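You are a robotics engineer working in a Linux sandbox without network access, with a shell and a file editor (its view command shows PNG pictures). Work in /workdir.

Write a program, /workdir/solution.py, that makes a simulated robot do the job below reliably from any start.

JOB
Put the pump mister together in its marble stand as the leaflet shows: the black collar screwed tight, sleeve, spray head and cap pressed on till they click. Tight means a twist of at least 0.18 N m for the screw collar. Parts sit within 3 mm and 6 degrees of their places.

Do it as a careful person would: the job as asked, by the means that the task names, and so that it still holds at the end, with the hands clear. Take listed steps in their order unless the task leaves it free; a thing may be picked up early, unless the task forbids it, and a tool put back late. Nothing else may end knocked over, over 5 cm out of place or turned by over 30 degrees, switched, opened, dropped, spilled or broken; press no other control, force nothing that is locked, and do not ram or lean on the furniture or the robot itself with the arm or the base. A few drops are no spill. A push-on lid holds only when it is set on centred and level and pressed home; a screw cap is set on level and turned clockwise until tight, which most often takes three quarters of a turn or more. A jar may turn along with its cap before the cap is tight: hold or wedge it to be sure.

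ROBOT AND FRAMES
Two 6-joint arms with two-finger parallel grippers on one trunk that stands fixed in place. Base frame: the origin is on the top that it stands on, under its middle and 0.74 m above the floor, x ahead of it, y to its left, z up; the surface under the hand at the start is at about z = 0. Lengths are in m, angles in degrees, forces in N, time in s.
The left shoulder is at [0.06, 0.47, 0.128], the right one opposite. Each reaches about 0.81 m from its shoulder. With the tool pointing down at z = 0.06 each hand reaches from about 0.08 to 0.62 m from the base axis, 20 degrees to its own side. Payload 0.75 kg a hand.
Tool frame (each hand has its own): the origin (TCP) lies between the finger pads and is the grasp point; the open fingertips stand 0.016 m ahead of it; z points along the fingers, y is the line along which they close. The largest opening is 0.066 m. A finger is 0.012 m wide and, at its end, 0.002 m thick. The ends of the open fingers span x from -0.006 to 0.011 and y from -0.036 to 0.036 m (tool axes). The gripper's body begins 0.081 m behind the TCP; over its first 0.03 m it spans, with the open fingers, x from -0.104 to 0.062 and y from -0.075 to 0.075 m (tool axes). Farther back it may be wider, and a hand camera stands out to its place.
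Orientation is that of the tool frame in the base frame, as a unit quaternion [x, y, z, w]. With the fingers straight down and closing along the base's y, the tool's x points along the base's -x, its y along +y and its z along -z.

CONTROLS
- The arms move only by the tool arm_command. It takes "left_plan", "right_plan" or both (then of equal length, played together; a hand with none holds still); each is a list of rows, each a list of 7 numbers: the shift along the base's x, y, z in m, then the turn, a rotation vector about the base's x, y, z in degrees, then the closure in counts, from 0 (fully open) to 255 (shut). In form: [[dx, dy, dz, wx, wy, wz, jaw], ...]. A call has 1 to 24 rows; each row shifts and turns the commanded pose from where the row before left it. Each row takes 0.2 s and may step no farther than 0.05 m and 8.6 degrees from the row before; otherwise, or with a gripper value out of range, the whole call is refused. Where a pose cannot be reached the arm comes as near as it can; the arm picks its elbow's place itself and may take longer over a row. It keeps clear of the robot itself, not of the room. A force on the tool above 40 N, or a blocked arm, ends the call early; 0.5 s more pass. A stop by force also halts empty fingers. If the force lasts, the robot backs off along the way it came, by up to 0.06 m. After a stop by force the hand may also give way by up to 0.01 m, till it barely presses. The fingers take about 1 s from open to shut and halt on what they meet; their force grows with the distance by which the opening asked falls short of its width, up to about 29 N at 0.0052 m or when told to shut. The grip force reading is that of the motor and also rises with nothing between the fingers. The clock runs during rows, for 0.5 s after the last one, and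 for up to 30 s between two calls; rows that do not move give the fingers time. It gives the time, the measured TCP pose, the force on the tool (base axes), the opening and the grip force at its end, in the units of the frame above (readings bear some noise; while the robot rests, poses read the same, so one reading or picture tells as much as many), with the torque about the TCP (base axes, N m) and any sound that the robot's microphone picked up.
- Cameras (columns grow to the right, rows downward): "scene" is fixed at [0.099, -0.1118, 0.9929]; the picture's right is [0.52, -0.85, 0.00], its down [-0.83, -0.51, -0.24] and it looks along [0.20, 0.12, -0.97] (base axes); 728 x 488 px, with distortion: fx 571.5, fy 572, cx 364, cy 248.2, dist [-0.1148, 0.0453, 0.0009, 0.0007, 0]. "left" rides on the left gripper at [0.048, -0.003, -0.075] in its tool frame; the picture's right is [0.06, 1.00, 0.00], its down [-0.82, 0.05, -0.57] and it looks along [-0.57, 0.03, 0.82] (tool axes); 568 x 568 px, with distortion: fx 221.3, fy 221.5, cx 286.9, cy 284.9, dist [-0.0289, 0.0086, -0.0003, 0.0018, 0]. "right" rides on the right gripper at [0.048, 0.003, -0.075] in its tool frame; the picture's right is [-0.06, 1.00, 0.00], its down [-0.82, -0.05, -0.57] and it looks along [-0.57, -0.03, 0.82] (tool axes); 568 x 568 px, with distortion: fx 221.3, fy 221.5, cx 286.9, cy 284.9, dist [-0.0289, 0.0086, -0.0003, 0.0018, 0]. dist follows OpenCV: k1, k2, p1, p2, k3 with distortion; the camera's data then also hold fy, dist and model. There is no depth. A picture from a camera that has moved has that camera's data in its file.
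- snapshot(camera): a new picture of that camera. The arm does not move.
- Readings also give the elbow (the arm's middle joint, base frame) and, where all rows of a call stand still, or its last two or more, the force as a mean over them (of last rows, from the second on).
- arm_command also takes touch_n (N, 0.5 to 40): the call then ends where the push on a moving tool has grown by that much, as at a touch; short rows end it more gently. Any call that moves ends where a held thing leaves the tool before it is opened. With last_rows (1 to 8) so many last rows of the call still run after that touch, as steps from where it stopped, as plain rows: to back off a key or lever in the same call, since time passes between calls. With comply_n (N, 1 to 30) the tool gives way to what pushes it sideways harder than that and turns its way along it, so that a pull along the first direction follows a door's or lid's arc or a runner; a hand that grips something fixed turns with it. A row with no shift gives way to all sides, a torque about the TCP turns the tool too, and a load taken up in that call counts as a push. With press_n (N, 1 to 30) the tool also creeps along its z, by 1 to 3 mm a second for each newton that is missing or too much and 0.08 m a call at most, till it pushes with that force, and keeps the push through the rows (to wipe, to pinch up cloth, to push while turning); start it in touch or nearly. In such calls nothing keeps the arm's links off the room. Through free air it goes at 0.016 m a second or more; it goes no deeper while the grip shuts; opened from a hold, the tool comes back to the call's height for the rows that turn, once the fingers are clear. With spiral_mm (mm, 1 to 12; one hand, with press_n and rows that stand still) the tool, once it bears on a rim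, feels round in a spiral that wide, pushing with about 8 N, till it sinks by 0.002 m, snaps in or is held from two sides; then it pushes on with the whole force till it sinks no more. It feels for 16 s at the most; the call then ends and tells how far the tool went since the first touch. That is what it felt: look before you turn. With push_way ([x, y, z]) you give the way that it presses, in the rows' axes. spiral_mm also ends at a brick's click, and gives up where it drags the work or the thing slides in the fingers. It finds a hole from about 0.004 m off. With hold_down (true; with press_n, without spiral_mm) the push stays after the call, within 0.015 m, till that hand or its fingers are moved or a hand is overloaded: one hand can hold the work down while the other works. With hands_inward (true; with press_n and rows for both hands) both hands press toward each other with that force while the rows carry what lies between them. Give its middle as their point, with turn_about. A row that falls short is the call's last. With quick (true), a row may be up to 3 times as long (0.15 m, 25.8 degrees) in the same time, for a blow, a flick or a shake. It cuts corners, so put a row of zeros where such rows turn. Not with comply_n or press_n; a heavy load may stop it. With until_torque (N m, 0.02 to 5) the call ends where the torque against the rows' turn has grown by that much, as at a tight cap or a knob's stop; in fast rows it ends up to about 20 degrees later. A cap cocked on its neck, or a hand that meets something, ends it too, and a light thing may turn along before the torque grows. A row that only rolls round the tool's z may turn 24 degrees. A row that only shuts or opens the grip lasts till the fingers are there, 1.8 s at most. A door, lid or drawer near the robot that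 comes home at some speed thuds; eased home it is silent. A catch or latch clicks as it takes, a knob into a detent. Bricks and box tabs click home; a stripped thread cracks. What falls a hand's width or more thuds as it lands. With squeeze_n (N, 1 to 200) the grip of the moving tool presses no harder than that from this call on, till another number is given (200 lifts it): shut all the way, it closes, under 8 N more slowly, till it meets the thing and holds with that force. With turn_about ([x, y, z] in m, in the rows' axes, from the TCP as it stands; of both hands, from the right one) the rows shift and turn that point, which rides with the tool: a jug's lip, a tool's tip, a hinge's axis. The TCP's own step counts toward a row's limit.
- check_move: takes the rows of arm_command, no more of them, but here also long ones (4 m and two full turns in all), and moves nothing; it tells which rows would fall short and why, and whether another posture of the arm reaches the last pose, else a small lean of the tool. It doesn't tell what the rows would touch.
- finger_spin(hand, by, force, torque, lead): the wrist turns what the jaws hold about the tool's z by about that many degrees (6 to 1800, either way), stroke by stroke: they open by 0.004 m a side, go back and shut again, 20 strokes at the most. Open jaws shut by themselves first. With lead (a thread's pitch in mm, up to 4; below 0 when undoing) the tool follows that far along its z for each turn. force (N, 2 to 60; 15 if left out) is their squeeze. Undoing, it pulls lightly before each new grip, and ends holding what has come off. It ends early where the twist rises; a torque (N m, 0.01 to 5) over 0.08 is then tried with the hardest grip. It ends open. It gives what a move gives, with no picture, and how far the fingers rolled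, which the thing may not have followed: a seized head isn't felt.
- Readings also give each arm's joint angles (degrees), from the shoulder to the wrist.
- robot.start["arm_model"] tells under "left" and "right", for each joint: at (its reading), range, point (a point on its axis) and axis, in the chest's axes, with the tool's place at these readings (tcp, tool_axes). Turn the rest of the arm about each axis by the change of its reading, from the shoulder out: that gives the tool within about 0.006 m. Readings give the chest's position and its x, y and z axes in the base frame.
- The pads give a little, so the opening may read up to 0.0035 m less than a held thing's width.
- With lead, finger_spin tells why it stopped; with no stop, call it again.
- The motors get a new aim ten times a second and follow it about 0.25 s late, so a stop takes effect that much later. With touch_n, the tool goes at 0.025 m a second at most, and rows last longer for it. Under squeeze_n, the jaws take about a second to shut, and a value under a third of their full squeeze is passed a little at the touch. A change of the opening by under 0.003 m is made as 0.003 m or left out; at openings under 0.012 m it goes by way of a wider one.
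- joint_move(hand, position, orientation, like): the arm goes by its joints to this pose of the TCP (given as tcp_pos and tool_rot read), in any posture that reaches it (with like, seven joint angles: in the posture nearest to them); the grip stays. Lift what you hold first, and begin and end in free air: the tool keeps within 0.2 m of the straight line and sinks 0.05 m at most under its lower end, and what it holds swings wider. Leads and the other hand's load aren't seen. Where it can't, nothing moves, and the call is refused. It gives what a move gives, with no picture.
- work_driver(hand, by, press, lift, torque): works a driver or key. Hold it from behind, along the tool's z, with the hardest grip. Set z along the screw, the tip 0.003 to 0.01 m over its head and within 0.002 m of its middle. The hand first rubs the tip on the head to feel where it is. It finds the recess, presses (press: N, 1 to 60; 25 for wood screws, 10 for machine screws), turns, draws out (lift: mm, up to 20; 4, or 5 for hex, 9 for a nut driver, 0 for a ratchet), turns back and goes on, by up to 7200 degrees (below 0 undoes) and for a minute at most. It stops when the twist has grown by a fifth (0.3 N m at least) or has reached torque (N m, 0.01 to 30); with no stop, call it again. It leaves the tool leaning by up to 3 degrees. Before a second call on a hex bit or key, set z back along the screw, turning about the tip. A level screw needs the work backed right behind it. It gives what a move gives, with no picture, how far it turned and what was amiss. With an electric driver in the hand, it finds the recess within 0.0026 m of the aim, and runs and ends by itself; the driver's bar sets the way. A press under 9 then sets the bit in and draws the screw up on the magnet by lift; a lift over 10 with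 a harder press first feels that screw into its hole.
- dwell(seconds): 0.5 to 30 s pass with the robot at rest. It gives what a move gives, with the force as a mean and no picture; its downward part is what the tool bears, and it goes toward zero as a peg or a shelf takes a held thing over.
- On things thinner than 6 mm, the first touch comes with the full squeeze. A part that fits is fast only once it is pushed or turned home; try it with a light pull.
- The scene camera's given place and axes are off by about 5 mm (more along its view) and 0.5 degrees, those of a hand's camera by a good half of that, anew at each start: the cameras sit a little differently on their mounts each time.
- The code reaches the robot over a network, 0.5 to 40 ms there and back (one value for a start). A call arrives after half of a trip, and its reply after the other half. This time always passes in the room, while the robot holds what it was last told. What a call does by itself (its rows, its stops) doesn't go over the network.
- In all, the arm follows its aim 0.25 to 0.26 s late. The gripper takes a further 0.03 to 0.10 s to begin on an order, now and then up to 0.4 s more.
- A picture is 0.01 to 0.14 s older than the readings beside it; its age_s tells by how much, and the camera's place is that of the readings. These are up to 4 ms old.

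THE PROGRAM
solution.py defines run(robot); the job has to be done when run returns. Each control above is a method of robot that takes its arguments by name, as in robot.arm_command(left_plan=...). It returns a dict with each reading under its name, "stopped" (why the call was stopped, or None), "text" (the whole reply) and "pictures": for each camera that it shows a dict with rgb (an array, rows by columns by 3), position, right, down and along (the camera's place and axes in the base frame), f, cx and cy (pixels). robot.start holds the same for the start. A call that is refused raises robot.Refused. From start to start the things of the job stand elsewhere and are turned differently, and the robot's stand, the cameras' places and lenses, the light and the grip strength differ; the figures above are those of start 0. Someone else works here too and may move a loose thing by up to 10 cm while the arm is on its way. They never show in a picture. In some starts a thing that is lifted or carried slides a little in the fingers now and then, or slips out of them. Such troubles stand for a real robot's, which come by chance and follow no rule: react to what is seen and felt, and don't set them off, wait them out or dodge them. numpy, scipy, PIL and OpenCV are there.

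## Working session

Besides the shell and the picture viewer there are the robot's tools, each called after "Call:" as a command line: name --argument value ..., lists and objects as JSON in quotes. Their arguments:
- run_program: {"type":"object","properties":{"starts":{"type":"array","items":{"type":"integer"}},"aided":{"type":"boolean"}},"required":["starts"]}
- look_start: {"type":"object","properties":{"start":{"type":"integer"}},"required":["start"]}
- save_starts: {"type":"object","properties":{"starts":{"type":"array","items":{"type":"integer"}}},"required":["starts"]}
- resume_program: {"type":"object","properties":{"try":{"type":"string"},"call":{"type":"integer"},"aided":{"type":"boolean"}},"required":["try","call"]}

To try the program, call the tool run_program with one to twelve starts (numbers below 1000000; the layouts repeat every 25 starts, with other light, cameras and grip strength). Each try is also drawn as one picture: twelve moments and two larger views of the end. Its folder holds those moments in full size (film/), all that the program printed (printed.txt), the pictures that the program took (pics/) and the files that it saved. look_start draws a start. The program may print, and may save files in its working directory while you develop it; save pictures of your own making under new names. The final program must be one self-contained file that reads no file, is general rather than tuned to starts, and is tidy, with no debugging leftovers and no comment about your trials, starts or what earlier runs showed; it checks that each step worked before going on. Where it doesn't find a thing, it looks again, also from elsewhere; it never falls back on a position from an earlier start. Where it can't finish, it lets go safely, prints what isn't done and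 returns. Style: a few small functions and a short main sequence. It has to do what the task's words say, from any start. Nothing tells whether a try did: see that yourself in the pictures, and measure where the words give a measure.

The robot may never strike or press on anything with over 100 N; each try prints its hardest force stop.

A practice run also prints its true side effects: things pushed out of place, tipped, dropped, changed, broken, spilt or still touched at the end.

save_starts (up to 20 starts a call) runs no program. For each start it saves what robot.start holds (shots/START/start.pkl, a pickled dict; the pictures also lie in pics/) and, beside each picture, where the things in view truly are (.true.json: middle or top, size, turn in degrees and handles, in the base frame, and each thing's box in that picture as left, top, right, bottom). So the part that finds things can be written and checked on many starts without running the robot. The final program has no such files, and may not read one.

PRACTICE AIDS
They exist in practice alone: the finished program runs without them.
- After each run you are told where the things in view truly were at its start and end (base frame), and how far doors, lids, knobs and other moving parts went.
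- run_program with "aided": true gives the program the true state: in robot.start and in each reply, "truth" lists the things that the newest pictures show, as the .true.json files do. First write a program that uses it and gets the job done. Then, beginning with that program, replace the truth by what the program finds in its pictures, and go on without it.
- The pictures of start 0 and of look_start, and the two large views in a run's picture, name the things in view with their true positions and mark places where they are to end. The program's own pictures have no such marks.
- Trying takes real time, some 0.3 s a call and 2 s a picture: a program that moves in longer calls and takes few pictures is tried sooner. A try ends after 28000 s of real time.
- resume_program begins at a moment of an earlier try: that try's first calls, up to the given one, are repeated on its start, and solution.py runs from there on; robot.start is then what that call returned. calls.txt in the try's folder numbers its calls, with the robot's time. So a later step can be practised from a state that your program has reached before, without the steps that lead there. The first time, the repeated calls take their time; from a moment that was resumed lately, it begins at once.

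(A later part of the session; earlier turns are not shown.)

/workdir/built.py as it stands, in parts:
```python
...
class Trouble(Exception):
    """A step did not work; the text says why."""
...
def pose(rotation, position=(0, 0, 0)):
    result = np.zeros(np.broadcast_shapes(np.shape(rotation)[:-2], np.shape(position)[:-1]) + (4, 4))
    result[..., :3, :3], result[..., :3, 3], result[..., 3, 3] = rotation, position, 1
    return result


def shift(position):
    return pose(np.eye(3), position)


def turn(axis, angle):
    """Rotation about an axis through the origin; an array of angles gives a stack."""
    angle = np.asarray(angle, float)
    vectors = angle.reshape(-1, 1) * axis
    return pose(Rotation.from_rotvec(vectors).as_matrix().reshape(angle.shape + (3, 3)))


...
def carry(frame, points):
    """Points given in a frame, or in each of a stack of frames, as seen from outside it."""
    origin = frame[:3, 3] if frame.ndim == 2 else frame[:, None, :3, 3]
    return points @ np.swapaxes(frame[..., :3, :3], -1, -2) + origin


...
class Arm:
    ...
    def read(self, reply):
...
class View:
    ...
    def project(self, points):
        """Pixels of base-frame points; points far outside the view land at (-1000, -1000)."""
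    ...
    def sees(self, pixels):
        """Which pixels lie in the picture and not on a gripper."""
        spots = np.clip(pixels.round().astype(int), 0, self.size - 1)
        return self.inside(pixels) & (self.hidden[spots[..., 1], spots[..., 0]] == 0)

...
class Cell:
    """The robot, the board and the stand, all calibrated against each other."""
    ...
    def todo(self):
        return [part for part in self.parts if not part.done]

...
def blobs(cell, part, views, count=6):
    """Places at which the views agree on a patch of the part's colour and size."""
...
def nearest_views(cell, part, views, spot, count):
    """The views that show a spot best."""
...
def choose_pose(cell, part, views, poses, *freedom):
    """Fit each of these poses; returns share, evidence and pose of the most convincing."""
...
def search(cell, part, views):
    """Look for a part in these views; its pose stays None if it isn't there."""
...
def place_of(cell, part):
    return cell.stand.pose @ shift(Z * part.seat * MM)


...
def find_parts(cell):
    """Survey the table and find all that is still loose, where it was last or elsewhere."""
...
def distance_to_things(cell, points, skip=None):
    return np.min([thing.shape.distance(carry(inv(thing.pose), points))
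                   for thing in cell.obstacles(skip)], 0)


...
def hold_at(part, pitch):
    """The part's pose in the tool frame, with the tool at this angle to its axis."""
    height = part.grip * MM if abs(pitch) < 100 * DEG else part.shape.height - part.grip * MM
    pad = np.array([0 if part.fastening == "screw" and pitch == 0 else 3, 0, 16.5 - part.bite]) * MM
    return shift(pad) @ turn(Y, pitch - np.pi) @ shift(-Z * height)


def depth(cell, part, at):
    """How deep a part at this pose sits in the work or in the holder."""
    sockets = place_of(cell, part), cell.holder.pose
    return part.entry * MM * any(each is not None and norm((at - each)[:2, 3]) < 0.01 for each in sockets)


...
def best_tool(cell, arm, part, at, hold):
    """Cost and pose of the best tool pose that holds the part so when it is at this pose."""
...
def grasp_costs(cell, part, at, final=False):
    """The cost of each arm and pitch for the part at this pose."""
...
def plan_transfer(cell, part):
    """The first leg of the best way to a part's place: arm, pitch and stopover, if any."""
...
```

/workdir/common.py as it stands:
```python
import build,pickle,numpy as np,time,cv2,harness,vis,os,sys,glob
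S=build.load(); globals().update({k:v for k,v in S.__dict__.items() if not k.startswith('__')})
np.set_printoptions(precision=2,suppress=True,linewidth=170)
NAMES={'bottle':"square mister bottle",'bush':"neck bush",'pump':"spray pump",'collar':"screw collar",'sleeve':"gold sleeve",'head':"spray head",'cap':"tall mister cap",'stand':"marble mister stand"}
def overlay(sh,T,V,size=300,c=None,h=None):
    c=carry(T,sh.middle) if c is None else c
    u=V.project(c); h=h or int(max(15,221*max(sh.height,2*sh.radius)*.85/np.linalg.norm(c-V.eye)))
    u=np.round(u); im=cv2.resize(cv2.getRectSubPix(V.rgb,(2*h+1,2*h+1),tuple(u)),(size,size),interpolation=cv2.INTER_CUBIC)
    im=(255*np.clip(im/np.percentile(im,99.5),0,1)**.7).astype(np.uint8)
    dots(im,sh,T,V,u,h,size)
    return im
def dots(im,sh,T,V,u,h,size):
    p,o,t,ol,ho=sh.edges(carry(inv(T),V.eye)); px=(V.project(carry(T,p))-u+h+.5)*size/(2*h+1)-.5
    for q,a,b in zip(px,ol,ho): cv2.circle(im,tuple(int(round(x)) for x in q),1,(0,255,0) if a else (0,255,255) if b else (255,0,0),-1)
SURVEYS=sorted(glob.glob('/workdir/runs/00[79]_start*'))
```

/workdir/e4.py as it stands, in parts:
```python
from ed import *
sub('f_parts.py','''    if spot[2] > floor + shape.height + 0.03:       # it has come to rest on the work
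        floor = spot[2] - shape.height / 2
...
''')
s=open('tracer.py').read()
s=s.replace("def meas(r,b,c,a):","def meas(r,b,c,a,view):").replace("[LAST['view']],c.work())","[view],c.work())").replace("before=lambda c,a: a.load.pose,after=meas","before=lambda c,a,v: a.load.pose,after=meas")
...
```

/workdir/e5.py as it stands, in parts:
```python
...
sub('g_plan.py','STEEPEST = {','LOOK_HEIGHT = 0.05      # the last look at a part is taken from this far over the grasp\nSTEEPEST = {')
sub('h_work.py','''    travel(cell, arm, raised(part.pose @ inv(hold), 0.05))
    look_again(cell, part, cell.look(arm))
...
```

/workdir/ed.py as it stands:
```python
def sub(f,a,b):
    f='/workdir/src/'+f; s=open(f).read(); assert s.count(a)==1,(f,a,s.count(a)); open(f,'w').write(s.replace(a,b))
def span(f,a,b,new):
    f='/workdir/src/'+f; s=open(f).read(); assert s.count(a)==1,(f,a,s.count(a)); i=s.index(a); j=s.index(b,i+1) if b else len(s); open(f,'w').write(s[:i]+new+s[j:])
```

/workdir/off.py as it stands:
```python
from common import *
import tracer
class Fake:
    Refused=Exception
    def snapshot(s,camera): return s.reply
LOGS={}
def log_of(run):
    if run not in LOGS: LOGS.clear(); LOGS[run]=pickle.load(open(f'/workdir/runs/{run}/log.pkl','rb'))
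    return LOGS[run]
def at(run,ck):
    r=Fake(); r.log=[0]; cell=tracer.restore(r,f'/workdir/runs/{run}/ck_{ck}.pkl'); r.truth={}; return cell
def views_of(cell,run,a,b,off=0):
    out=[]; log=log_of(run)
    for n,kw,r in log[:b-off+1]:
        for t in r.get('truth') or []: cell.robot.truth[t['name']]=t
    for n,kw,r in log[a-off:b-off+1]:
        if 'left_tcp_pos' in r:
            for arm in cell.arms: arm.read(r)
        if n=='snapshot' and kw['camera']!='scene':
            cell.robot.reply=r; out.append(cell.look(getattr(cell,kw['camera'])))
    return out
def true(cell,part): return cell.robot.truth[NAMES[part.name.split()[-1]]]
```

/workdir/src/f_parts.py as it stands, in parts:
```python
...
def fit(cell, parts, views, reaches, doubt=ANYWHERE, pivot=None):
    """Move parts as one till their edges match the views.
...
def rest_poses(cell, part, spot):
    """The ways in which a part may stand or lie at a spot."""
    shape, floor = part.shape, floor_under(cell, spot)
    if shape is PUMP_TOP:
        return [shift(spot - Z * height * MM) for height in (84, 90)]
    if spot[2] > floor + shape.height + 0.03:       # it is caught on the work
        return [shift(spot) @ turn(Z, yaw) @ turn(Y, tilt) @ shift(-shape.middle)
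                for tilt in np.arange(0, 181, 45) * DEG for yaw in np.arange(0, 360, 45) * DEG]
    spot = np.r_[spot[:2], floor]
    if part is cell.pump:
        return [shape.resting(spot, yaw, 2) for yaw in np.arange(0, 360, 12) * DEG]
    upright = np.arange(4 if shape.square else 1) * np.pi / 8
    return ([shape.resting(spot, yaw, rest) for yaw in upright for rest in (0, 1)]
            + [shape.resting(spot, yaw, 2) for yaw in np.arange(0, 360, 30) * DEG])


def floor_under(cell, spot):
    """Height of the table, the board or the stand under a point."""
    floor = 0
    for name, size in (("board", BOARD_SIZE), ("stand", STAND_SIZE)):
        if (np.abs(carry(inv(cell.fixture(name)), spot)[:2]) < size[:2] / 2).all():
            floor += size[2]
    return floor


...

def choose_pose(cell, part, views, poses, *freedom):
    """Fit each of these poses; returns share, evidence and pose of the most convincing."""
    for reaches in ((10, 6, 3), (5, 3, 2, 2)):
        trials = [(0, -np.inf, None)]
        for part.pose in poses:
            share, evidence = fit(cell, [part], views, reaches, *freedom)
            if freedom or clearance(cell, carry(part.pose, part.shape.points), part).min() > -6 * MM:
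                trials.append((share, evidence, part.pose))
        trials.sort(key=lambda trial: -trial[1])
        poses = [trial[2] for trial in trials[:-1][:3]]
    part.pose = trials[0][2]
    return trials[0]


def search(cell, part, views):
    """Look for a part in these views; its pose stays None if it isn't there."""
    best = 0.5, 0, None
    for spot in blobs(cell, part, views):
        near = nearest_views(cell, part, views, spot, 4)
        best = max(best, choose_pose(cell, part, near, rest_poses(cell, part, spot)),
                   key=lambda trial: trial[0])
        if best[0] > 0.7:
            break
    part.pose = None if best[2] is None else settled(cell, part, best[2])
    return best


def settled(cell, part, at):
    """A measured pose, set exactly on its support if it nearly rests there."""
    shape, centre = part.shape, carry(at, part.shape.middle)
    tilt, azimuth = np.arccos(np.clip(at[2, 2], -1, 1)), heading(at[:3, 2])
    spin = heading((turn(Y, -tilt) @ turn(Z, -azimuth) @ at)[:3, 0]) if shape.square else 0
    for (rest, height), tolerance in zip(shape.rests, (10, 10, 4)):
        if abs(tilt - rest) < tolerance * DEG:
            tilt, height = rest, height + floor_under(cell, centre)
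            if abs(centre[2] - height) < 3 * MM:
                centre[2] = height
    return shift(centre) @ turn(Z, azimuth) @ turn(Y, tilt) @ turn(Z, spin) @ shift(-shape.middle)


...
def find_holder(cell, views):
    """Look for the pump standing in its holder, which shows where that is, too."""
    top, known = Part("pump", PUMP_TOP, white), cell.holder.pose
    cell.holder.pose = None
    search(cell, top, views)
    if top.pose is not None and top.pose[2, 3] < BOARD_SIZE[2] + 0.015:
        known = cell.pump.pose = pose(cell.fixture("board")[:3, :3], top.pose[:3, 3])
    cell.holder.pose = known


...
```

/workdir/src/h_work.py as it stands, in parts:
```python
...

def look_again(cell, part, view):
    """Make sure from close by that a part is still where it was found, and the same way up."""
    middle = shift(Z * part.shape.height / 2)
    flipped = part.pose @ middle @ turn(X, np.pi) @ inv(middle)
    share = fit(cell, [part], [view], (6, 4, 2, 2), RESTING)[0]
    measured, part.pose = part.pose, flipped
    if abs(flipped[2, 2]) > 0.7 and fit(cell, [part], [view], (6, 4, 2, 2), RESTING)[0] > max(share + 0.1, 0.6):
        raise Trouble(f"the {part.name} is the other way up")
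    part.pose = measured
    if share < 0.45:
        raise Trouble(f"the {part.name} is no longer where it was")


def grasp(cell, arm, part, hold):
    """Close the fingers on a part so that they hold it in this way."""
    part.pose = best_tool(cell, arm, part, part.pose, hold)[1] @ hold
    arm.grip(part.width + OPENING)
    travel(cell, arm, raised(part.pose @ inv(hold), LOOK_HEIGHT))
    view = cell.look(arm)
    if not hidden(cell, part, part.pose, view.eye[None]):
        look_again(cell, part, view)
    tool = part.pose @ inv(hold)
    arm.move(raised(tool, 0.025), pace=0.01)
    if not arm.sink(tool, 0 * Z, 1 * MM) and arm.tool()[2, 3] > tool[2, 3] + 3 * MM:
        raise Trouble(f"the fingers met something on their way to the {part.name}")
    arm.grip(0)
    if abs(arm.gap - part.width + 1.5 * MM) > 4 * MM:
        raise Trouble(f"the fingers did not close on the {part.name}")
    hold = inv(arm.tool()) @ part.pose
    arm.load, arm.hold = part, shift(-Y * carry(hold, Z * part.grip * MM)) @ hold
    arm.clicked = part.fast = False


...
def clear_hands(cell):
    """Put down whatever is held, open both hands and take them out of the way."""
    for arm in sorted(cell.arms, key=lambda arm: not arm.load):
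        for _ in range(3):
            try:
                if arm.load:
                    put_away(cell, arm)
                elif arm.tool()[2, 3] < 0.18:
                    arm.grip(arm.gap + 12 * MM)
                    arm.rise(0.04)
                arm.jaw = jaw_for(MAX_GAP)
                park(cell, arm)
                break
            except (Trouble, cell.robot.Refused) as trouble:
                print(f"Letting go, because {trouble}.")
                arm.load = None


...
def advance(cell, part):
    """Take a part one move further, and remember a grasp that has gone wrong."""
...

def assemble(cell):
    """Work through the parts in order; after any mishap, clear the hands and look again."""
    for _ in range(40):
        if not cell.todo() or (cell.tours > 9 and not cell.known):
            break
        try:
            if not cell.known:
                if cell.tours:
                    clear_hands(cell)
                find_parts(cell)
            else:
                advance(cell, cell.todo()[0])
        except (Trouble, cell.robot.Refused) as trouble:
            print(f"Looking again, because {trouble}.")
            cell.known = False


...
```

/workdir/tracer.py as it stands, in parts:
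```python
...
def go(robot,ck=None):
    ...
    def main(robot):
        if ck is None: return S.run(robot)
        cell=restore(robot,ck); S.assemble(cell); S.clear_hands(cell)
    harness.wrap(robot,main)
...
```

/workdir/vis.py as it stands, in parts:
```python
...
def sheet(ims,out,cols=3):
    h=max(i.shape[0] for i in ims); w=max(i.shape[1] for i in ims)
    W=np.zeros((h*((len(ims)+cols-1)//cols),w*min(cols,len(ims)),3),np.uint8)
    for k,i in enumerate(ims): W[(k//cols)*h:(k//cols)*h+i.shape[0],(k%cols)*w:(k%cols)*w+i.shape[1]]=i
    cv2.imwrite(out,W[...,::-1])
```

Call:
run_program --starts '[50,51,52,55,56,60,63,68]' --aided true

```text
start 50: the program ran to its end; ended at 864 s after 545 calls; force stops 0; side effects: none; picture: runs/034_start50/film.png
truly, at the start (base frame, m): square mister bottle middle [0.207, 0.105, 0.056], turned -157.0 degrees; neck bush middle [0.46, 0.159, 0.02], turned 52.0 degrees; spray pump middle [0.425, 0.065, 0.07], turned 90.0 degrees; screw collar middle [0.215, -0.268, 0.027], turned 134.0 degrees; gold sleeve middle [0.439, -0.011, 0.03], turned -76.0 degrees; spray head middle [0.223, -0.028, 0.02], turned 119.0 degrees; tall mister cap middle [0.342, -0.179, 0.041], turned 119.0 degrees; marble mister stand middle [0.34, -0.06, 0.03], turned -90.0 degrees; mister work board middle [0.35, -0.06, 0.049], turned -90.0 degrees; mister leaflet middle [0.609, -0.074, 0.133], turned -90.0 degrees; black sock tray middle [0.285, -0.525, 0.018], turned -90.0 degrees
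truly, at the end (base frame, m): square mister bottle middle [0.34, -0.06, 0.069], turned 180.0 degrees; spray pump middle [0.425, 0.065, 0.07], turned 90.0 degrees; screw collar middle [0.215, -0.268, 0.027], turned 134.0 degrees; gold sleeve middle [0.439, -0.011, 0.03], turned -76.0 degrees; spray head middle [0.223, -0.028, 0.02], turned 119.0 degrees; tall mister cap middle [0.342, -0.179, 0.041], turned 119.0 degrees; black sock tray middle [0.285, -0.525, 0.018], turned -90.0 degrees; marble mister stand middle [0.34, -0.06, 0.03], turned -90.0 degrees; mister work board middle [0.35, -0.06, 0.049], turned -90.0 degrees

start 51: the program ran to its end; ended at 786 s after 490 calls; force stops 0; side effects: none; picture: runs/034_start51/film.png
truly, at the start (base frame, m): square mister bottle middle [0.214, 0.062, 0.056], turned -13.0 degrees; neck bush middle [0.482, 0.107, 0.02], turned 78.0 degrees; spray pump middle [0.425, 0.065, 0.07], turned 90.0 degrees; screw collar middle [0.228, -0.25, 0.027], turned 67.0 degrees; gold sleeve middle [0.448, -0.108, 0.03], turned 97.0 degrees; spray head middle [0.215, -0.029, 0.02], turned 151.0 degrees; tall mister cap middle [0.47, -0.036, 0.041], turned -106.0 degrees; marble mister stand middle [0.34, -0.06, 0.03], turned -90.0 degrees; mister work board middle [0.35, -0.06, 0.049], turned -90.0 degrees; mister leaflet middle [0.61, -0.06, 0.133], turned -90.0 degrees
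truly, at the end (base frame, m): square mister bottle middle [0.341, -0.059, 0.069], turned 0.0 degrees; spray pump middle [0.341, -0.059, 0.091], turned 77.0 degrees; screw collar middle [0.341, -0.059, 0.114], turned 56.0 degrees; gold sleeve middle [0.341, -0.059, 0.115], turned 106.0 degrees; spray head middle [0.341, -0.059, 0.142], turned 85.0 degrees; tall mister cap middle [0.341, -0.059, 0.13], turned -101.0 degrees; black sock tray middle [0.285, -0.525, 0.018], turned -90.0 degrees; marble mister stand middle [0.34, -0.06, 0.03], turned -90.0 degrees; mister work board middle [0.35, -0.06, 0.049], turned -90.0 degrees

start 52: the program ran to its end; ended at 912 s after 495 calls; force stops 0; side effects: none; picture: runs/034_start52/film.png
truly, at the start (base frame, m): square mister bottle middle [0.368, 0.206, 0.044], turned 169.0 degrees; neck bush middle [0.342, 0.065, 0.02], turned -1.0 degrees; spray pump middle [0.425, 0.065, 0.07], turned 90.0 degrees; screw collar middle [0.224, -0.262, 0.027], turned 151.0 degrees; gold sleeve middle [0.451, -0.125, 0.03], turned -112.0 degrees; spray head middle [0.296, -0.16, 0.02], turned 134.0 degrees; tall mister cap middle [0.403, 0.117, 0.041], turned -60.0 degrees; marble mister stand middle [0.34, -0.06, 0.03], turned -90.0 degrees; mister work board middle [0.35, -0.06, 0.049], turned -90.0 degrees; mister leaflet middle [0.61, -0.06, 0.133], turned -90.0 degrees
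truly, at the end (base frame, m): square mister bottle middle [0.376, -0.157, 0.047], turned -90.0 degrees; neck bush middle [0.342, 0.065, 0.02], turned -1.0 degrees; spray pump middle [0.425, 0.065, 0.07], turned 90.0 degrees; screw collar middle [0.224, -0.262, 0.027], turned 151.0 degrees; gold sleeve middle [0.451, -0.125, 0.03], turned -112.0 degrees; spray head middle [0.296, -0.16, 0.02], turned 134.0 degrees; tall mister cap middle [0.403, 0.117, 0.041], turned -60.0 degrees; black sock tray middle [0.285, -0.525, 0.018], turned -90.0 degrees; marble mister stand middle [0.34, -0.06, 0.03], turned -90.0 degrees; mister work board middle [0.35, -0.06, 0.049], turned -90.0 degrees

start 55: the program ran to its end; ended at 1095 s after 669 calls; force stops 0; side effects: none; picture: runs/034_start55/film.png
truly, at the start (base frame, m): square mister bottle middle [0.21, 0.079, 0.056], turned -145.0 degrees; neck bush middle [0.415, 0.145, 0.02], turned -156.0 degrees; spray pump middle [0.425, 0.065, 0.07], turned 90.0 degrees; screw collar middle [0.433, -0.341, 0.015], turned 27.0 degrees; gold sleeve middle [0.457, -0.094, 0.03], turned 138.0 degrees; spray head middle [0.291, -0.321, 0.008], turned -127.0 degrees; tall mister cap middle [0.323, -0.172, 0.041], turned -153.0 degrees; marble mister stand middle [0.34, -0.06, 0.03], turned -90.0 degrees; mister work board middle [0.35, -0.06, 0.049], turned -90.0 degrees; mister leaflet middle [0.61, -0.06, 0.133], turned -90.0 degrees; black sock tray middle [0.285, -0.525, 0.018], turned -90.0 degrees
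truly, at the end (base frame, m): square mister bottle middle [0.34, -0.06, 0.069], turned 180.0 degrees; gold sleeve middle [0.34, -0.06, 0.115], turned 9.0 degrees; spray head middle [0.34, -0.061, 0.142], turned -107.0 degrees; tall mister cap middle [0.34, -0.06, 0.13], turned -138.0 degrees; black sock tray middle [0.285, -0.525, 0.018], turned -90.0 degrees; marble mister stand middle [0.34, -0.06, 0.03], turned -90.0 degrees; mister work board middle [0.35, -0.06, 0.049], turned -90.0 degrees

start 56: the program ran to its end; ended at 1157 s after 723 calls; force stops 0; side effects: none; picture: runs/034_start56/film.png
truly, at the start (base frame, m): square mister bottle middle [0.333, 0.198, 0.044], turned 73.0 degrees; neck bush middle [0.407, 0.027, 0.02], turned -164.0 degrees; spray pump middle [0.425, 0.065, 0.07], turned 90.0 degrees; screw collar middle [0.24, -0.2, 0.027], turned -155.0 degrees; gold sleeve middle [0.456, -0.166, 0.03], turned 84.0 degrees; spray head middle [0.229, -0.105, 0.02], turned 173.0 degrees; tall mister cap middle [0.36, -0.181, 0.041], turned 36.0 degrees; marble mister stand middle [0.34, -0.06, 0.03], turned -90.0 degrees; mister work board middle [0.35, -0.06, 0.049], turned -90.0 degrees; mister leaflet middle [0.616, -0.066, 0.133], turned -90.0 degrees; black sock tray middle [0.285, -0.525, 0.018], turned -90.0 degrees
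truly, at the end (base frame, m): square mister bottle middle [0.34, -0.059, 0.069], turned -1.0 degrees; spray pump middle [0.34, -0.058, 0.091], turned 94.0 degrees; screw collar middle [0.34, -0.059, 0.114], turned -164.0 degrees; gold sleeve middle [0.508, -0.164, 0.025], turned 85.0 degrees; spray head middle [0.229, -0.105, 0.02], turned 172.0 degrees; tall mister cap middle [0.36, -0.181, 0.041], turned 36.0 degrees; black sock tray middle [0.285, -0.525, 0.018], turned -90.0 degrees; marble mister stand middle [0.34, -0.06, 0.03], turned -90.0 degrees; mister work board middle [0.35, -0.06, 0.049], turned -90.0 degrees

start 60: the program ran to its end; ended at 910 s after 504 calls; force stops 0; side effects: none; picture: runs/034_start60/film.png
truly, at the start (base frame, m): square mister bottle middle [0.223, -0.18, 0.056], turned 68.0 degrees; neck bush middle [0.359, 0.165, 0.02], turned 107.0 degrees; spray pump middle [0.425, 0.065, 0.07], turned 90.0 degrees; screw collar middle [0.42, -0.322, 0.015], turned -131.0 degrees; gold sleeve middle [0.341, -0.183, 0.03], turned -146.0 degrees; spray head middle [0.212, -0.089, 0.02], turned -179.0 degrees; tall mister cap middle [0.452, -0.133, 0.041], turned 166.0 degrees; marble mister stand middle [0.34, -0.06, 0.03], turned -90.0 degrees; mister work board middle [0.35, -0.06, 0.049], turned -90.0 degrees; mister leaflet middle [0.615, -0.079, 0.133], turned -90.0 degrees; black sock tray middle [0.285, -0.525, 0.018], turned -90.0 degrees
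truly, at the end (base frame, m): square mister bottle middle [0.301, -0.151, 0.048], turned 94.0 degrees; neck bush middle [0.359, 0.165, 0.02], turned 107.0 degrees; spray pump middle [0.425, 0.065, 0.07], turned 90.0 degrees; screw collar middle [0.42, -0.322, 0.015], turned -131.0 degrees; gold sleeve middle [0.342, -0.186, 0.03], turned -147.0 degrees; spray head middle [0.212, -0.089, 0.02], turned -179.0 degrees; tall mister cap middle [0.452, -0.133, 0.041], turned 166.0 degrees; black sock tray middle [0.285, -0.525, 0.018], turned -90.0 degrees; marble mister stand middle [0.34, -0.06, 0.03], turned -90.0 degrees; mister work board middle [0.35, -0.06, 0.049], turned -90.0 degrees

start 63: the program ran to its end; ended at 1301 s after 751 calls; force stops 0; side effects: none; picture: runs/034_start63/film.png
truly, at the start (base frame, m): square mister bottle middle [0.234, -0.033, 0.056], turned 118.0 degrees; neck bush middle [0.373, 0.075, 0.02], turned 93.0 degrees; spray pump middle [0.425, 0.065, 0.07], turned 90.0 degrees; screw collar middle [0.251, -0.169, 0.027], turned 167.0 degrees; gold sleeve middle [0.383, -0.24, 0.03], turned 110.0 degrees; spray head middle [0.206, -0.26, 0.02], turned 16.0 degrees; tall mister cap middle [0.388, 0.157, 0.041], turned -52.0 degrees; marble mister stand middle [0.34, -0.06, 0.03], turned -90.0 degrees; mister work board middle [0.35, -0.06, 0.049], turned -90.0 degrees; mister leaflet middle [0.61, -0.06, 0.133], turned -90.0 degrees
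truly, at the end (base frame, m): square mister bottle middle [0.34, -0.06, 0.069], turned 89.0 degrees; neck bush middle [0.341, -0.06, 0.111], turned 110.0 degrees; spray pump middle [0.341, -0.061, 0.091], turned 85.0 degrees; screw collar middle [0.34, -0.06, 0.114], turned 128.0 degrees; gold sleeve middle [0.34, -0.06, 0.116], turned 126.0 degrees; spray head middle [0.206, -0.26, 0.02], turned 16.0 degrees; tall mister cap middle [0.388, 0.157, 0.041], turned -52.0 degrees; black sock tray middle [0.285, -0.525, 0.018], turned -90.0 degrees; marble mister stand middle [0.34, -0.06, 0.03], turned -90.0 degrees; mister work board middle [0.35, -0.06, 0.049], turned -90.0 degrees

start 68: the program ran to its end; ended at 1101 s after 552 calls; force stops 0; side effects: none; picture: runs/034_start68/film.png
truly, at the start (base frame, m): square mister bottle middle [0.243, 0.059, 0.056], turned -118.0 degrees; neck bush middle [0.373, 0.124, 0.02], turned 111.0 degrees; spray pump middle [0.425, 0.065, 0.07], turned 90.0 degrees; screw collar middle [0.261, -0.26, 0.027], turned 168.0 degrees; gold sleeve middle [0.36, 0.039, 0.03], turned -106.0 degrees; spray head middle [0.225, -0.078, 0.02], turned 124.0 degrees; tall mister cap middle [0.43, -0.158, 0.041], turned 81.0 degrees; marble mister stand middle [0.34, -0.06, 0.03], turned -90.0 degrees; mister work board middle [0.35, -0.06, 0.049], turned -90.0 degrees; mister leaflet middle [0.61, -0.06, 0.133], turned -90.0 degrees
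truly, at the end (base frame, m): square mister bottle middle [0.34, -0.06, 0.069], turned -90.0 degrees; neck bush middle [0.34, -0.06, 0.111], turned 101.0 degrees; spray pump middle [0.377, 0.015, 0.041], turned -145.0 degrees; screw collar middle [0.261, -0.26, 0.027], turned 168.0 degrees; gold sleeve middle [0.36, 0.039, 0.03], turned -106.0 degrees; spray head middle [0.225, -0.078, 0.02], turned 124.0 degrees; tall mister cap middle [0.43, -0.158, 0.041], turned 81.0 degrees; black sock tray middle [0.285, -0.525, 0.018], turned -90.0 degrees; marble mister stand middle [0.34, -0.06, 0.03], turned -90.0 degrees; mister work board middle [0.35, -0.06, 0.049], turned -90.0 degrees
```

```bash
cd /workdir; for s in 50 52 55 56 60 63 68 51; do echo "--- $s"; grep -E "will drop|HEARD|TROUBLE|Letting|Traceback|Error|^Not done|plan .*stopover" runs/034_start$s/dev.txt | cut -c1-130 | awk '{k=$0; sub(/^[0-9]+ /,"",k); sub(/\|.*/,"",k); if(c[k]++<2) print}' ; done
```

```text
--- 50
will drop {'sleeve', 'collar', 'cap', 'neck bush', 'bottle'}
49 HEARD (practice drop) bottle from [213.71  89.29 123.42]
51 TROUBLE the bottle slipped out of the fingers | last fit 0.68 choose 0.82
149 HEARD (practice drop) neck bush from [451.29 113.83 187.4 ]
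150 HEARD thud
151 TROUBLE the neck bush slipped out of the fingers | last fit 0.93 choose 0.75
200 TROUBLE the neck bush is not to be seen | last fit 0.85 choose 0.26
249 TROUBLE the neck bush is not to be seen | last fit 0.81 choose 0.22
Not done: neck bush, pump, collar, sleeve, spray head, cap
--- 52
will drop {'spray head', 'bottle', 'cap'}
49 HEARD (practice drop) bottle from [357.27 -33.06 214.02]
50 HEARD thud
51 TROUBLE the bottle slipped out of the fingers | last fit 0.69 choose 0.86
101 TROUBLE the bottle is not to be seen | last fit 0.23 choose 0.24
150 TROUBLE the bottle is not to be seen | last fit 0.09 choose 0.18
Not done: bottle, neck bush, pump, collar, sleeve, spray head, cap
--- 55
will drop {'cap', 'sleeve', 'neck bush', 'pump'}
79 HEARD (practice drop) neck bush from [373.61 -13.1  158.02]
80 HEARD thud
81 TROUBLE the neck bush slipped out of the fingers | last fit 0.94 choose 0.68
177 HEARD (practice drop) pump from [426.51  62.78 184.66]
179 TROUBLE the pump slipped out of the fingers | last fit 0.70 choose 0.85
363 HEARD (practice drop) sleeve from [341.25 -56.62 230.22]
365 TROUBLE the sleeve slipped out of the fingers | last fit 0.68 choose 0.73
430 TROUBLE the fingers did not close on the sleeve | last fit 0.75 choose 0.16
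576 HEARD (practice drop) cap from [ 323.33 -174.79   89.58]
578 TROUBLE the cap slipped out of the fingers | last fit 0.93 choose 0.70
Not done: nothing
--- 56
will drop {'pump', 'neck bush', 'sleeve', 'spray head', 'collar'}
88 HEARD (practice drop) neck bush from [405.78  25.99  64.35]
90 TROUBLE the neck bush slipped out of the fingers | last fit 0.87 choose 0.71
188 HEARD (practice drop) pump from [425.82  65.3  203.81]
189 HEARD thud
190 TROUBLE the pump slipped out of the fingers | last fit 0.83 choose 0.89
308 HEARD (practice drop) collar from [ 307.3  -105.57  199.53]
309 HEARD thud
310 TROUBLE the collar slipped out of the fingers | last fit 0.84 choose 0.78
425 HEARD (practice drop) sleeve from [ 416.97 -122.78  221.01]
427 TROUBLE the sleeve slipped out of the fingers | last fit 0.72 choose 0.79
476 TROUBLE the sleeve is not to be seen | last fit 0.14 choose 0.13
525 TROUBLE the sleeve is not to be seen | last fit 0.13 choose 0.12
Not done: sleeve, spray head, cap
--- 60
will drop {'neck bush', 'bottle'}
49 HEARD (practice drop) bottle from [ 238.44 -171.12  122.57]
51 TROUBLE the bottle slipped out of the fingers | last fit 0.73 choose 0.82
102 TROUBLE the bottle is not to be seen | last fit 0.14 choose 0.16
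151 TROUBLE the bottle is not to be seen | last fit 0.11 choose 0.11
    plan right pitch 127 stopover [212.62 -12.49  33.9 ] up 0
450 TROUBLE the bottle is no longer where it was | last fit 0.38 choose 0.14
Not done: bottle, neck bush, pump, collar, sleeve, spray head, cap
--- 63
will drop {'bottle', 'cap', 'collar', 'pump', 'sleeve'}
49 HEARD (practice drop) bottle from [340.67 -57.06 150.96]
51 TROUBLE the bottle slipped out of the fingers | last fit 0.79 choose 0.85
102 TROUBLE the bottle is not to be seen | last fit 0.26 choose 0.21
151 TROUBLE the bottle is not to be seen | last fit 0.14 choose 0.20
    plan left pitch -135 stopover [209.3   -3.63  33.9 ] up 0
380 TROUBLE the bottle is no longer where it was | last fit 0.33 choose 0.58
509 HEARD (practice drop) pump from [426.27  68.01 183.82]
511 TROUBLE the pump slipped out of the fingers | last fit 0.86 choose 0.86
625 HEARD (practice drop) collar from [ 290.7  -116.03  193.2 ]
626 HEARD thud
627 TROUBLE the collar slipped out of the fingers | last fit 0.86 choose 0.80
746 HEARD (practice drop) sleeve from [341.95 -56.99 183.27]
748 TROUBLE the sleeve slipped out of the fingers | last fit 0.75 choose 0.77
Not done: sleeve, spray head, cap
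--- 68
will drop {'sleeve', 'pump', 'cap'}
106 HEARD (practice drop) pump from [370.77 -29.93 226.63]
107 HEARD thud
108 TROUBLE the pump slipped out of the fingers | last fit 0.86 choose 0.82
158 TROUBLE the pump is not to be seen | last fit 0.05 choose 0.07
207 TROUBLE the pump is not to be seen | last fit 0.14 choose 0.19
Not done: pump, collar, sleeve, spray head, cap
--- 51
will drop {'spray head', 'collar'}
162 HEARD (practice drop) collar from [342.4  -60.83 188.01]
164 TROUBLE the collar slipped out of the fingers | last fit 0.86 choose 0.68
330 HEARD (practice drop) spray head from [217.55 -21.8  124.34]
331 HEARD thud
332 TROUBLE the spray head slipped out of the fingers | last fit 0.70 choose 0.66
    plan right pitch 60 stopover [ 378.36 -256.33   12.  ] up 1
Not done: nothing
```

```bash
cd /workdir && cat > t35.py <<'E'
from off import *
import re
ims=[]
for run,end in [a.split(':') for a in sys.argv[1:]]:
    end=int(end); cks=sorted(int(re.search(r'ck_(\d+)',f).group(1)) for f in glob.glob(f'runs/{run}/ck_*.pkl')); ck=max(c for c in cks if c<end)
    cell=at(run,ck); views=views_of(cell,run,ck+1,end); part=cell.todo()[0]
    try: t=true(cell,part)
    except KeyError: t=None
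    print(run,part.name,{k:t[k] for k in ('centre','tilt','foot_top_z')} if t else None)
    c=np.array(t['centre']); near=sorted([v for v in views if v.sees(v.project(c[None]))[0]],key=lambda v:norm(v.eye-c))[:4]
    for v in near:
        h=int(221*.08/norm(c-v.eye)); im=cv2.resize(cv2.getRectSubPix(v.rgb,(2*h+1,2*h+1),tuple(v.project(c))),(230,230),interpolation=cv2.INTER_CUBIC); ims.append(im.clip(0,255).astype(np.uint8))
    ims+=[np.zeros((230,230,3),np.uint8)]*(4-len(near))
vis.sheet(ims,'tmp.png',8)
E
python3 t35.py 034_start50:200 034_start52:101 034_start56:476 034_start60:102 034_start63:102 034_start68:158; grep -A1 "found, tour [234]" runs/034_start{50,52,56,60,63,68}/dev.txt | grep -v found | grep -v '^--' | cut -c1-130
```

```text
034_start50 neck bush {'centre': [0.522, 0.176, 0.011], 'tilt': 90, 'foot_top_z': [-0.001, 0.024]}
034_start52 bottle {'centre': [0.376, -0.157, 0.047], 'tilt': 127, 'foot_top_z': [0.003, 0.092]}
034_start56 sleeve {'centre': [0.508, -0.164, 0.025], 'tilt': 68, 'foot_top_z': [-0.006, 0.057]}
034_start60 bottle {'centre': [0.301, -0.151, 0.048], 'tilt': 82, 'foot_top_z': [0.012, 0.085]}
034_start63 bottle {'centre': [0.347, -0.059, 0.082], 'tilt': 11, 'foot_top_z': [0.034, 0.129]}
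034_start68 pump {'centre': [0.377, 0.015, 0.041], 'tilt': 121, 'foot_top_z': [0.003, 0.078]}
runs/034_start50/dev.txt-     bottle [212.  90.  50.] 0 | T [213, 91, 56] foot 12 tilt 0
runs/034_start50/dev.txt-     neck bush None None | T [522, 176, 11] foot -1 tilt 90
runs/034_start50/dev.txt-     neck bush None None | T [522, 176, 11] foot -1 tilt 90
runs/034_start52/dev.txt-     bottle None None | T [376, -157, 47] foot 3 tilt 127
runs/034_start52/dev.txt-     bottle None None | T [376, -157, 47] foot 3 tilt 127
runs/034_start52/dev.txt-     bottle None None | T [376, -157, 47] foot 3 tilt 127
runs/034_start56/dev.txt-     neck bush [406.  26.  22.] 0 | T [406, 26, 20] foot 12 tilt 0
runs/034_start56/dev.txt-     pump [424.  66.  92.] 0 | T [425, 65, 70] foot 18 tilt 0
runs/034_start56/dev.txt-     collar [300. -99.  63.] 0 | T [300, -99, 63] foot 48 tilt 0
runs/034_start60/dev.txt-     bottle None None | T [301, -151, 48] foot 12 tilt 82
runs/034_start60/dev.txt-     bottle None None | T [301, -151, 48] foot 12 tilt 82
runs/034_start60/dev.txt-     bottle None None | T [301, -151, 48] foot 12 tilt 82
runs/034_start63/dev.txt-     bottle None None | T [347, -59, 82] foot 34 tilt 11
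runs/034_start63/dev.txt-     bottle None None | T [347, -59, 82] foot 34 tilt 11
runs/034_start63/dev.txt-     bottle None None | T [347, -59, 82] foot 34 tilt 11
runs/034_start68/dev.txt-     pump None None | T [377, 15, 41] foot 3 tilt 121
runs/034_start68/dev.txt-     pump None None | T [377, 15, 41] foot 3 tilt 121
runs/034_start68/dev.txt-     pump None None | T [377, 15, 41] foot 3 tilt 121
```

View /workdir/tmp.png

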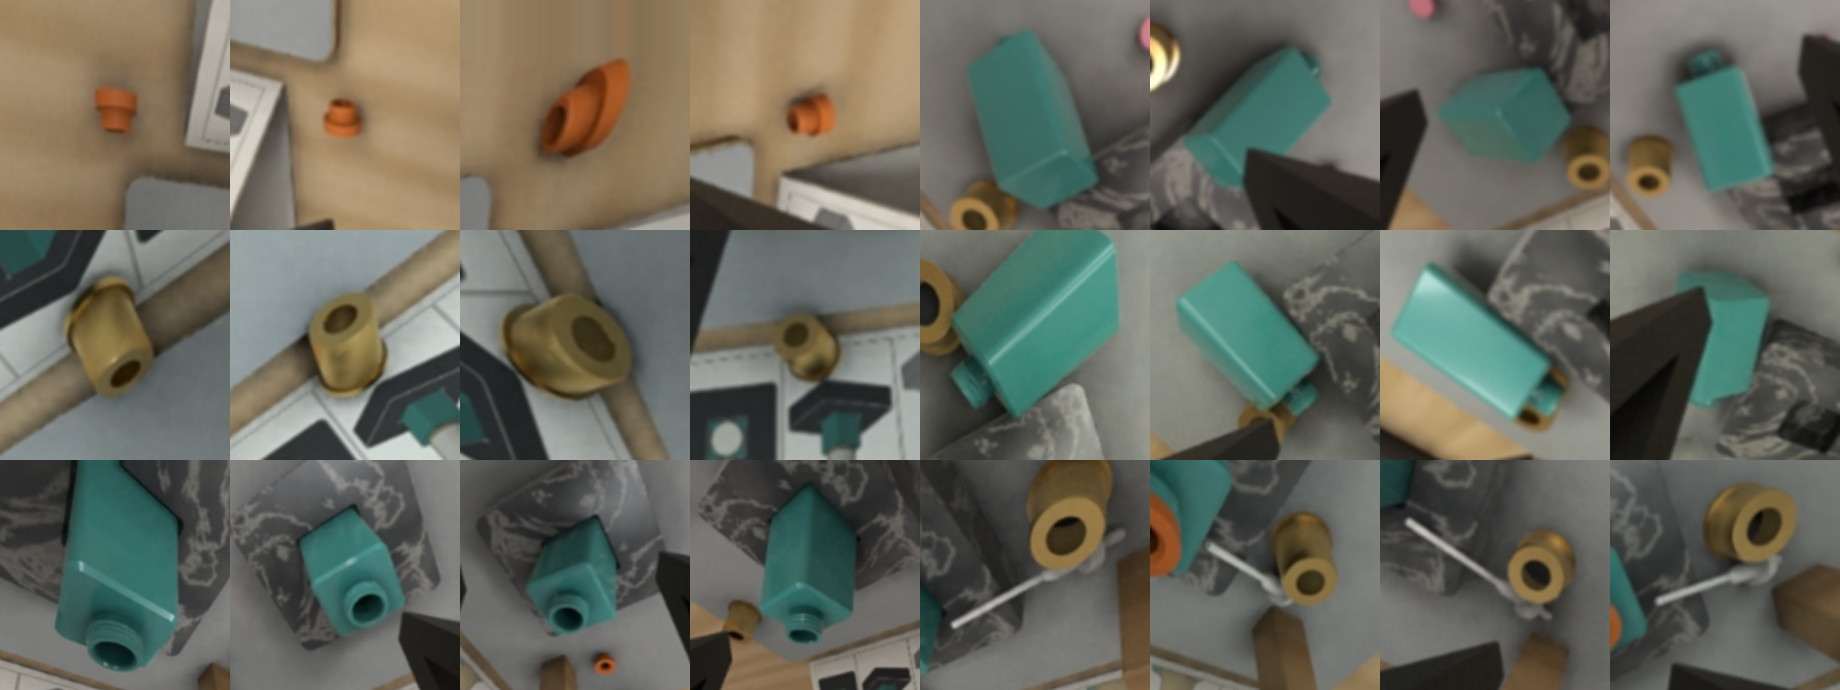

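```bash
cd /workdir && cat > t36.py <<'E'
from off import *
import re
def case(a):
    run,end=a.split(':'); end=int(end); cks=sorted(int(re.search(r'ck_(\d+)',f).group(1)) for f in glob.glob(f'runs/{run}/ck_*.pkl')); ck=max(c for c in cks if c<end)
    cell=at(run,ck); views=views_of(cell,run,ck+1,end); part=cell.todo()[0]; part.pose=None
    for p in cell.parts: p.failed=[]
    return cell,views,part,true(cell,part)
CASES='034_start50:200 034_start52:101 034_start56:476 034_start60:102 034_start63:102 034_start68:158 034_start55:414'.split()
def mid(part,at): return carry(at,Z*part.shape.height/2)/MM
if __name__=='__main__':
  for a in sys.argv[1:] or CASES:
    cell,views,part,t=case(a); print(a,part.name,np.array(t['centre'])/MM,t['tilt'])
    for k,spot in enumerate(blobs(cell,part,views,3)):
        near=nearest_views(cell,part,views,spot,4); sh=part.shape; t0=time.time()
        poses=[shift(spot)@turn(Z,yaw)@turn(Y,tilt)@turn(Z,spin)@shift(-sh.middle) for tilt in np.arange(0,181,30)*DEG for yaw in np.linspace(0,2*np.pi,int(12*np.sin(tilt))+1,endpoint=False) for spin in np.arange(3 if sh.square else 1)*30*DEG]
        r=choose_pose(cell,part,near,poses); part.pose=None
        print('   ',(spot/MM).round(),len(poses),'%.2f'%r[0],None if r[2] is None else (mid(part,r[2]).round(),round(np.arccos(r[2][2,2])/DEG)),'%.0fs'%(time.time()-t0),flush=True)
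        if r[0]>.6: break
E
grep -n "found, tour" runs/034_start55/dev.txt; python3 t36.py
```

```text
3:36 found, tour 1 stand [339.91 -61.67] 0.2
25:132 found, tour 2 stand [340.21 -61.44] -0.2
45:228 found, tour 3 stand [340.39 -61.72] 0.4
71:414 found, tour 4 stand [340.3  -61.37] -0.1
80:481 found, tour 5 stand [340.11 -61.5 ] -0.0
105:629 found, tour 6 stand [340.76 -61.18] 0.0
034_start50:200 neck bush [522. 176.  11.] 90
034_start52:101 bottle [ 376. -157.   47.] 127
    [ 379. -151.   52.] 147 0.74 (array([ 378., -156.,   47.]), 126) 14s
034_start56:476 sleeve [ 508. -164.   25.] 68
    [ 496. -165.   28.] 49 0.37 (array([ 505., -162.,   30.]), 82) 4s
    [ 488. -138.   44.] 49 0.20 (array([ 482., -143.,   51.]), 144) 4s
034_start60:102 bottle [ 301. -151.   48.] 82
    [ 298. -158.   51.] 147 0.70 (array([ 304., -157.,   48.]), 82) 14s
034_start63:102 bottle [347. -59.  82.] 11
    [347. -56.  81.] 147 0.31 (array([352., -58.,  77.]), 123) 15s
    [ 494. -114.   98.] 147 0.28 (array([ 501., -118.,   91.]), 146) 15s
    [ 380. -234.   50.] 147 0.04 (array([ 385., -230.,   50.]), 125) 15s
034_start68:158 pump [377.  15.  41.] 121
    [222. 139.  19.] 49 0.14 (array([244., 149.,  23.]), 89) 7s
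    [222.  91.  19.] 49 0.32 (array([217., 112.,  14.]), 84) 7s
    [365. -20.  63.] 49 0.33 (array([367., -42.,  56.]), 91) 6s
034_start55:414 sleeve [334. -48. 138.] 40
    [332. -47. 140.] 49 0.56 (array([333., -50., 139.]), 40) 4s
    [368. -87.  92.] 49 0.12 (array([369., -87.,  87.]), 123) 4s
    [ 184. -345.   10.] 49 0.00 None 4s
```

```bash
cd /workdir && python3 - <<'E'
from ed import *
sub('f_parts.py','''    if spot[2] > floor + shape.height + 0.03:       # it is caught on the work
        return [shift(spot) @ turn(Z, yaw) @ turn(Y, tilt) @ shift(-shape.middle)
                for tilt in np.arange(0, 181, 45) * DEG for yaw in np.arange(0, 360, 45) * DEG]
''','')
sub('f_parts.py','''def floor_under(cell''','''def odd_poses(cell, part, spot):
    """The ways in which a part may lean on other things at a spot."""
    return [shift(spot) @ turn(Z, yaw) @ turn(Y, tilt) @ turn(Z, spin) @ shift(-part.shape.middle)
            for tilt in np.arange(0, 181, 30) * DEG
            for yaw in np.linspace(0, 2 * np.pi, int(12 * np.sin(tilt)) + 1, endpoint=False)
            for spin in np.arange(3 if part.shape.square else 1) * 30 * DEG]


def floor_under(cell''')
span('f_parts.py','def choose_pose(cell','def settled(cell','''def possible(cell, part):
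    """Whether a part is in a socket, or else clear of the table and of the other things."""
    points = carry(part.pose, part.shape.points)
    return depth(cell, part, part.pose) or min(points[:, 2].min(), distance_to_things(cell, points, part).min()) > -0.006


def choose_pose(cell, part, views, poses, *freedom):
    """Fit each of these poses; returns share, evidence and pose of the most convincing."""
    for reaches in ((10, 6, 3), (5, 3, 2, 2)):
        trials = [(0, -np.inf, None)]
        for part.pose in poses:
            share, evidence = fit(cell, [part], views, reaches, *freedom)
            if freedom or possible(cell, part):
                trials.append((share, evidence, part.pose))
        trials.sort(key=lambda trial: -trial[1])
        poses = [trial[2] for trial in trials[:-1][:3]]
    part.pose = trials[0][2]
    return trials[0]


def search(cell, part, views, *guessers):
    """Look for a part in these views; its pose stays None if it isn't there."""
    best, spots = (0.5, 0, None), list(blobs(cell, part, views))
    for guesser, count in zip(guessers, (6, 2)):
        for spot in spots[:count]:
            if best[0] < 0.7:
                near = nearest_views(cell, part, views, spot, 4)
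                best = max(best, choose_pose(cell, part, near, guesser(cell, part, spot)),
                           key=lambda trial: trial[0])
        if best[0] > 0.58:
            break
    part.pose = None if best[2] is None else settled(cell, part, best[2])


''')
sub('f_parts.py','search(cell, top, views)','search(cell, top, views, rest_poses)')
sub('f_parts.py','            search(cell, part, views)','            search(cell, part, views, rest_poses, odd_poses)')
E
cat > t37.py <<'E'
from t36 import *
for a in sys.argv[1:] or CASES:
    cell,views,part,t=case(a); t0=time.time(); P=[]; cp=S.choose_pose
    def spy(*a): r=cp(*a); P.append(r[0]); return r
    S.choose_pose=spy
    search(cell,part,views,rest_poses,odd_poses); S.choose_pose=cp
    print(a,part.name,np.array(t['centre'])/MM,t['tilt'],np.array(P),None if part.pose is None else (mid(part,part.pose).round(),round(np.arccos(part.pose[2,2])/DEG)),'%.0fs'%(time.time()-t0),flush=True)
    if part.pose is not None:
        try: r=plan_transfer(cell,part); print('   plan',r[0].side,round(r[1]/DEG),r[2] is None, 'y.z',part.pose[2,:2], best_tool(cell,r[0],part,part.pose,hold_at(part,r[1]))[0])
        except Trouble as e: print('   ',e,part.pose[2,:2])
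E
python3 -c "import tracer"; python3 t37.py 034_start52:101 034_start56:476 034_start60:102 & python3 t37.py 034_start63:102 034_start55:414 034_start50:200; wait
```

```text
034_start63:102 bottle [347. -59.  82.] 11 [0.72] (array([348., -56.,  83.]), 11) 3s
   plan right 0 True y.z [-0.19 -0.01] 0.18642635524921702
034_start55:414 sleeve [334. -48. 138.] 40 [0.18 0.18 0.   0.16 0.56 0.12] (array([333., -50., 139.]), 40) 15s
   plan right 30 True y.z [-0.65  0.  ] 0.18827112030046314
034_start50:200 neck bush [522. 176.  11.] 90 [] None 1s
034_start52:101 bottle [ 376. -157.   47.] 127 [0.29 0.25 0.23 0.37 0.09 0.19 0.74] (array([ 378., -156.,   47.]), 126) 27s
   plan right 105 False y.z [-0.81 -0.05] 0.5928256725856433
034_start56:476 sleeve [ 508. -164.   25.] 68 [0.36 0.12 0.75] (array([ 509., -163.,   26.]), 68) 7s
   plan right -37 True y.z [-0.93  0.  ] 0.58731564151649
034_start60:102 bottle [ 301. -151.   48.] 82 [0.42 0.42 0.17 0.23 0.19 0.7  0.7 ] (array([ 304., -157.,   48.]), 82) 38s
    neither hand can take up the bottle where it is [-0.67  0.73]
```

```bash
cd /workdir && python3 - <<'E'
from ed import *
span('h_work.py','def assemble(cell','','''def finish(cell, part):
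    """Keep at a part till it is done; after any mishap, clear the hands and look again."""
    for _ in range(16):
        try:
            if cell.known:
                advance(cell, part)
            else:
                if cell.tours:
                    clear_hands(cell)
                find_parts(cell)
        except (Trouble, ValueError, cell.robot.Refused) as trouble:
            print(f"Looking again, because {trouble}.")
            cell.known = False
        if part.done:
            break
    return part.done


def run(robot):
    cell = Cell(robot)
    for part in cell.parts:
        if not finish(cell, part):
            break
    clear_hands(cell)
    print("Not done:", ", ".join(part.name for part in cell.todo()) or "nothing")
''')
sub('h_work.py','except (Trouble, cell.robot.Refused) as trouble:\n                print(f"Letting','except (Trouble, ValueError, cell.robot.Refused) as trouble:\n                print(f"Letting')
span('h_work.py','def look_again(cell','def grasp(cell','''def look_again(cell, part, view):
    """Make sure from close by that a part is still where it was found, and the same way up."""
    middle, reaches = shift(Z * part.shape.height / 2), (6, 4, 2, 2)
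    flipped = part.pose @ middle @ turn(X, np.pi) @ inv(middle)
    share = fit(cell, [part], [view], reaches, RESTING)[0]
    if share < 0.45 and fit(cell, [part], [view], reaches, ANYWHERE / 3)[0] < 0.55:
        raise Trouble(f"the {part.name} is no longer where it was")
    measured, part.pose = part.pose, flipped
    if abs(flipped[2, 2]) > 0.7 and fit(cell, [part], [view], reaches, RESTING)[0] > max(share + 0.1, 0.6):
        raise Trouble(f"the {part.name} is the other way up")
    part.pose = measured


''')
s=open('tracer.py').read().replace("S.assemble(cell); S.clear_hands(cell)","all(S.finish(cell,p) for p in cell.todo()); S.clear_hands(cell); print('Not done',[p.name for p in cell.todo()])"); open('tracer.py','w').write(s)
E
cat > t38.py <<'E'
from off import *
for run in sys.argv[1:]:
    cell=at(run,36); p=cell.parts[0]; out=[]
    for q in cell.parts: q.failed=[]
    for g in (54,50,46):
        p.grip=g; goal=place_of(cell,p); a=grasp_costs(cell,p,p.pose); b=grasp_costs(cell,p,goal,True); k,n=np.unravel_index((a+b).argmin(),a.shape)
        out.append(f'{k} {PITCHES[n]/DEG:4.0f} {a[k,n]:.1f}+{b[k,n]:.1f}')
    print(run,round(np.arccos(p.pose[2,2])/DEG),' | '.join(out))
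E
python3 t38.py 033_start{3,8,23,19,42,9} 031_start{20,21} 030_start{4,12}
```

```text
033_start3 90 0    0 inf+inf | 0    0 inf+inf | 0    0 inf+inf
033_start8 90 0   53 0.8+1.1 | 0   53 0.8+1.1 | 0   53 0.8+1.1
033_start23 90 0    0 inf+inf | 0    0 inf+inf | 0    0 inf+inf
033_start19 15 0   20 0.2+0.2 | 0   20 0.2+0.2 | 0   20 0.2+0.2
033_start42 0 0   20 0.3+0.2 | 0   20 0.3+0.2 | 0   20 0.3+0.2
033_start9 0 1   10 0.1+0.1 | 1   10 0.1+0.1 | 1   10 0.1+0.1
031_start20 90 0   53 0.8+1.1 | 0   53 0.8+1.1 | 0   53 0.8+1.1
031_start21 90 0  -60 0.6+1.2 | 0  -53 0.9+1.0 | 0  -53 0.9+1.0
030_start4 90 0  -60 1.3+1.2 | 0  -60 1.3+1.3 | 0  -60 1.3+1.6
030_start12 90 0   53 0.7+1.1 | 0   53 0.7+1.1 | 0   53 0.7+1.1
```

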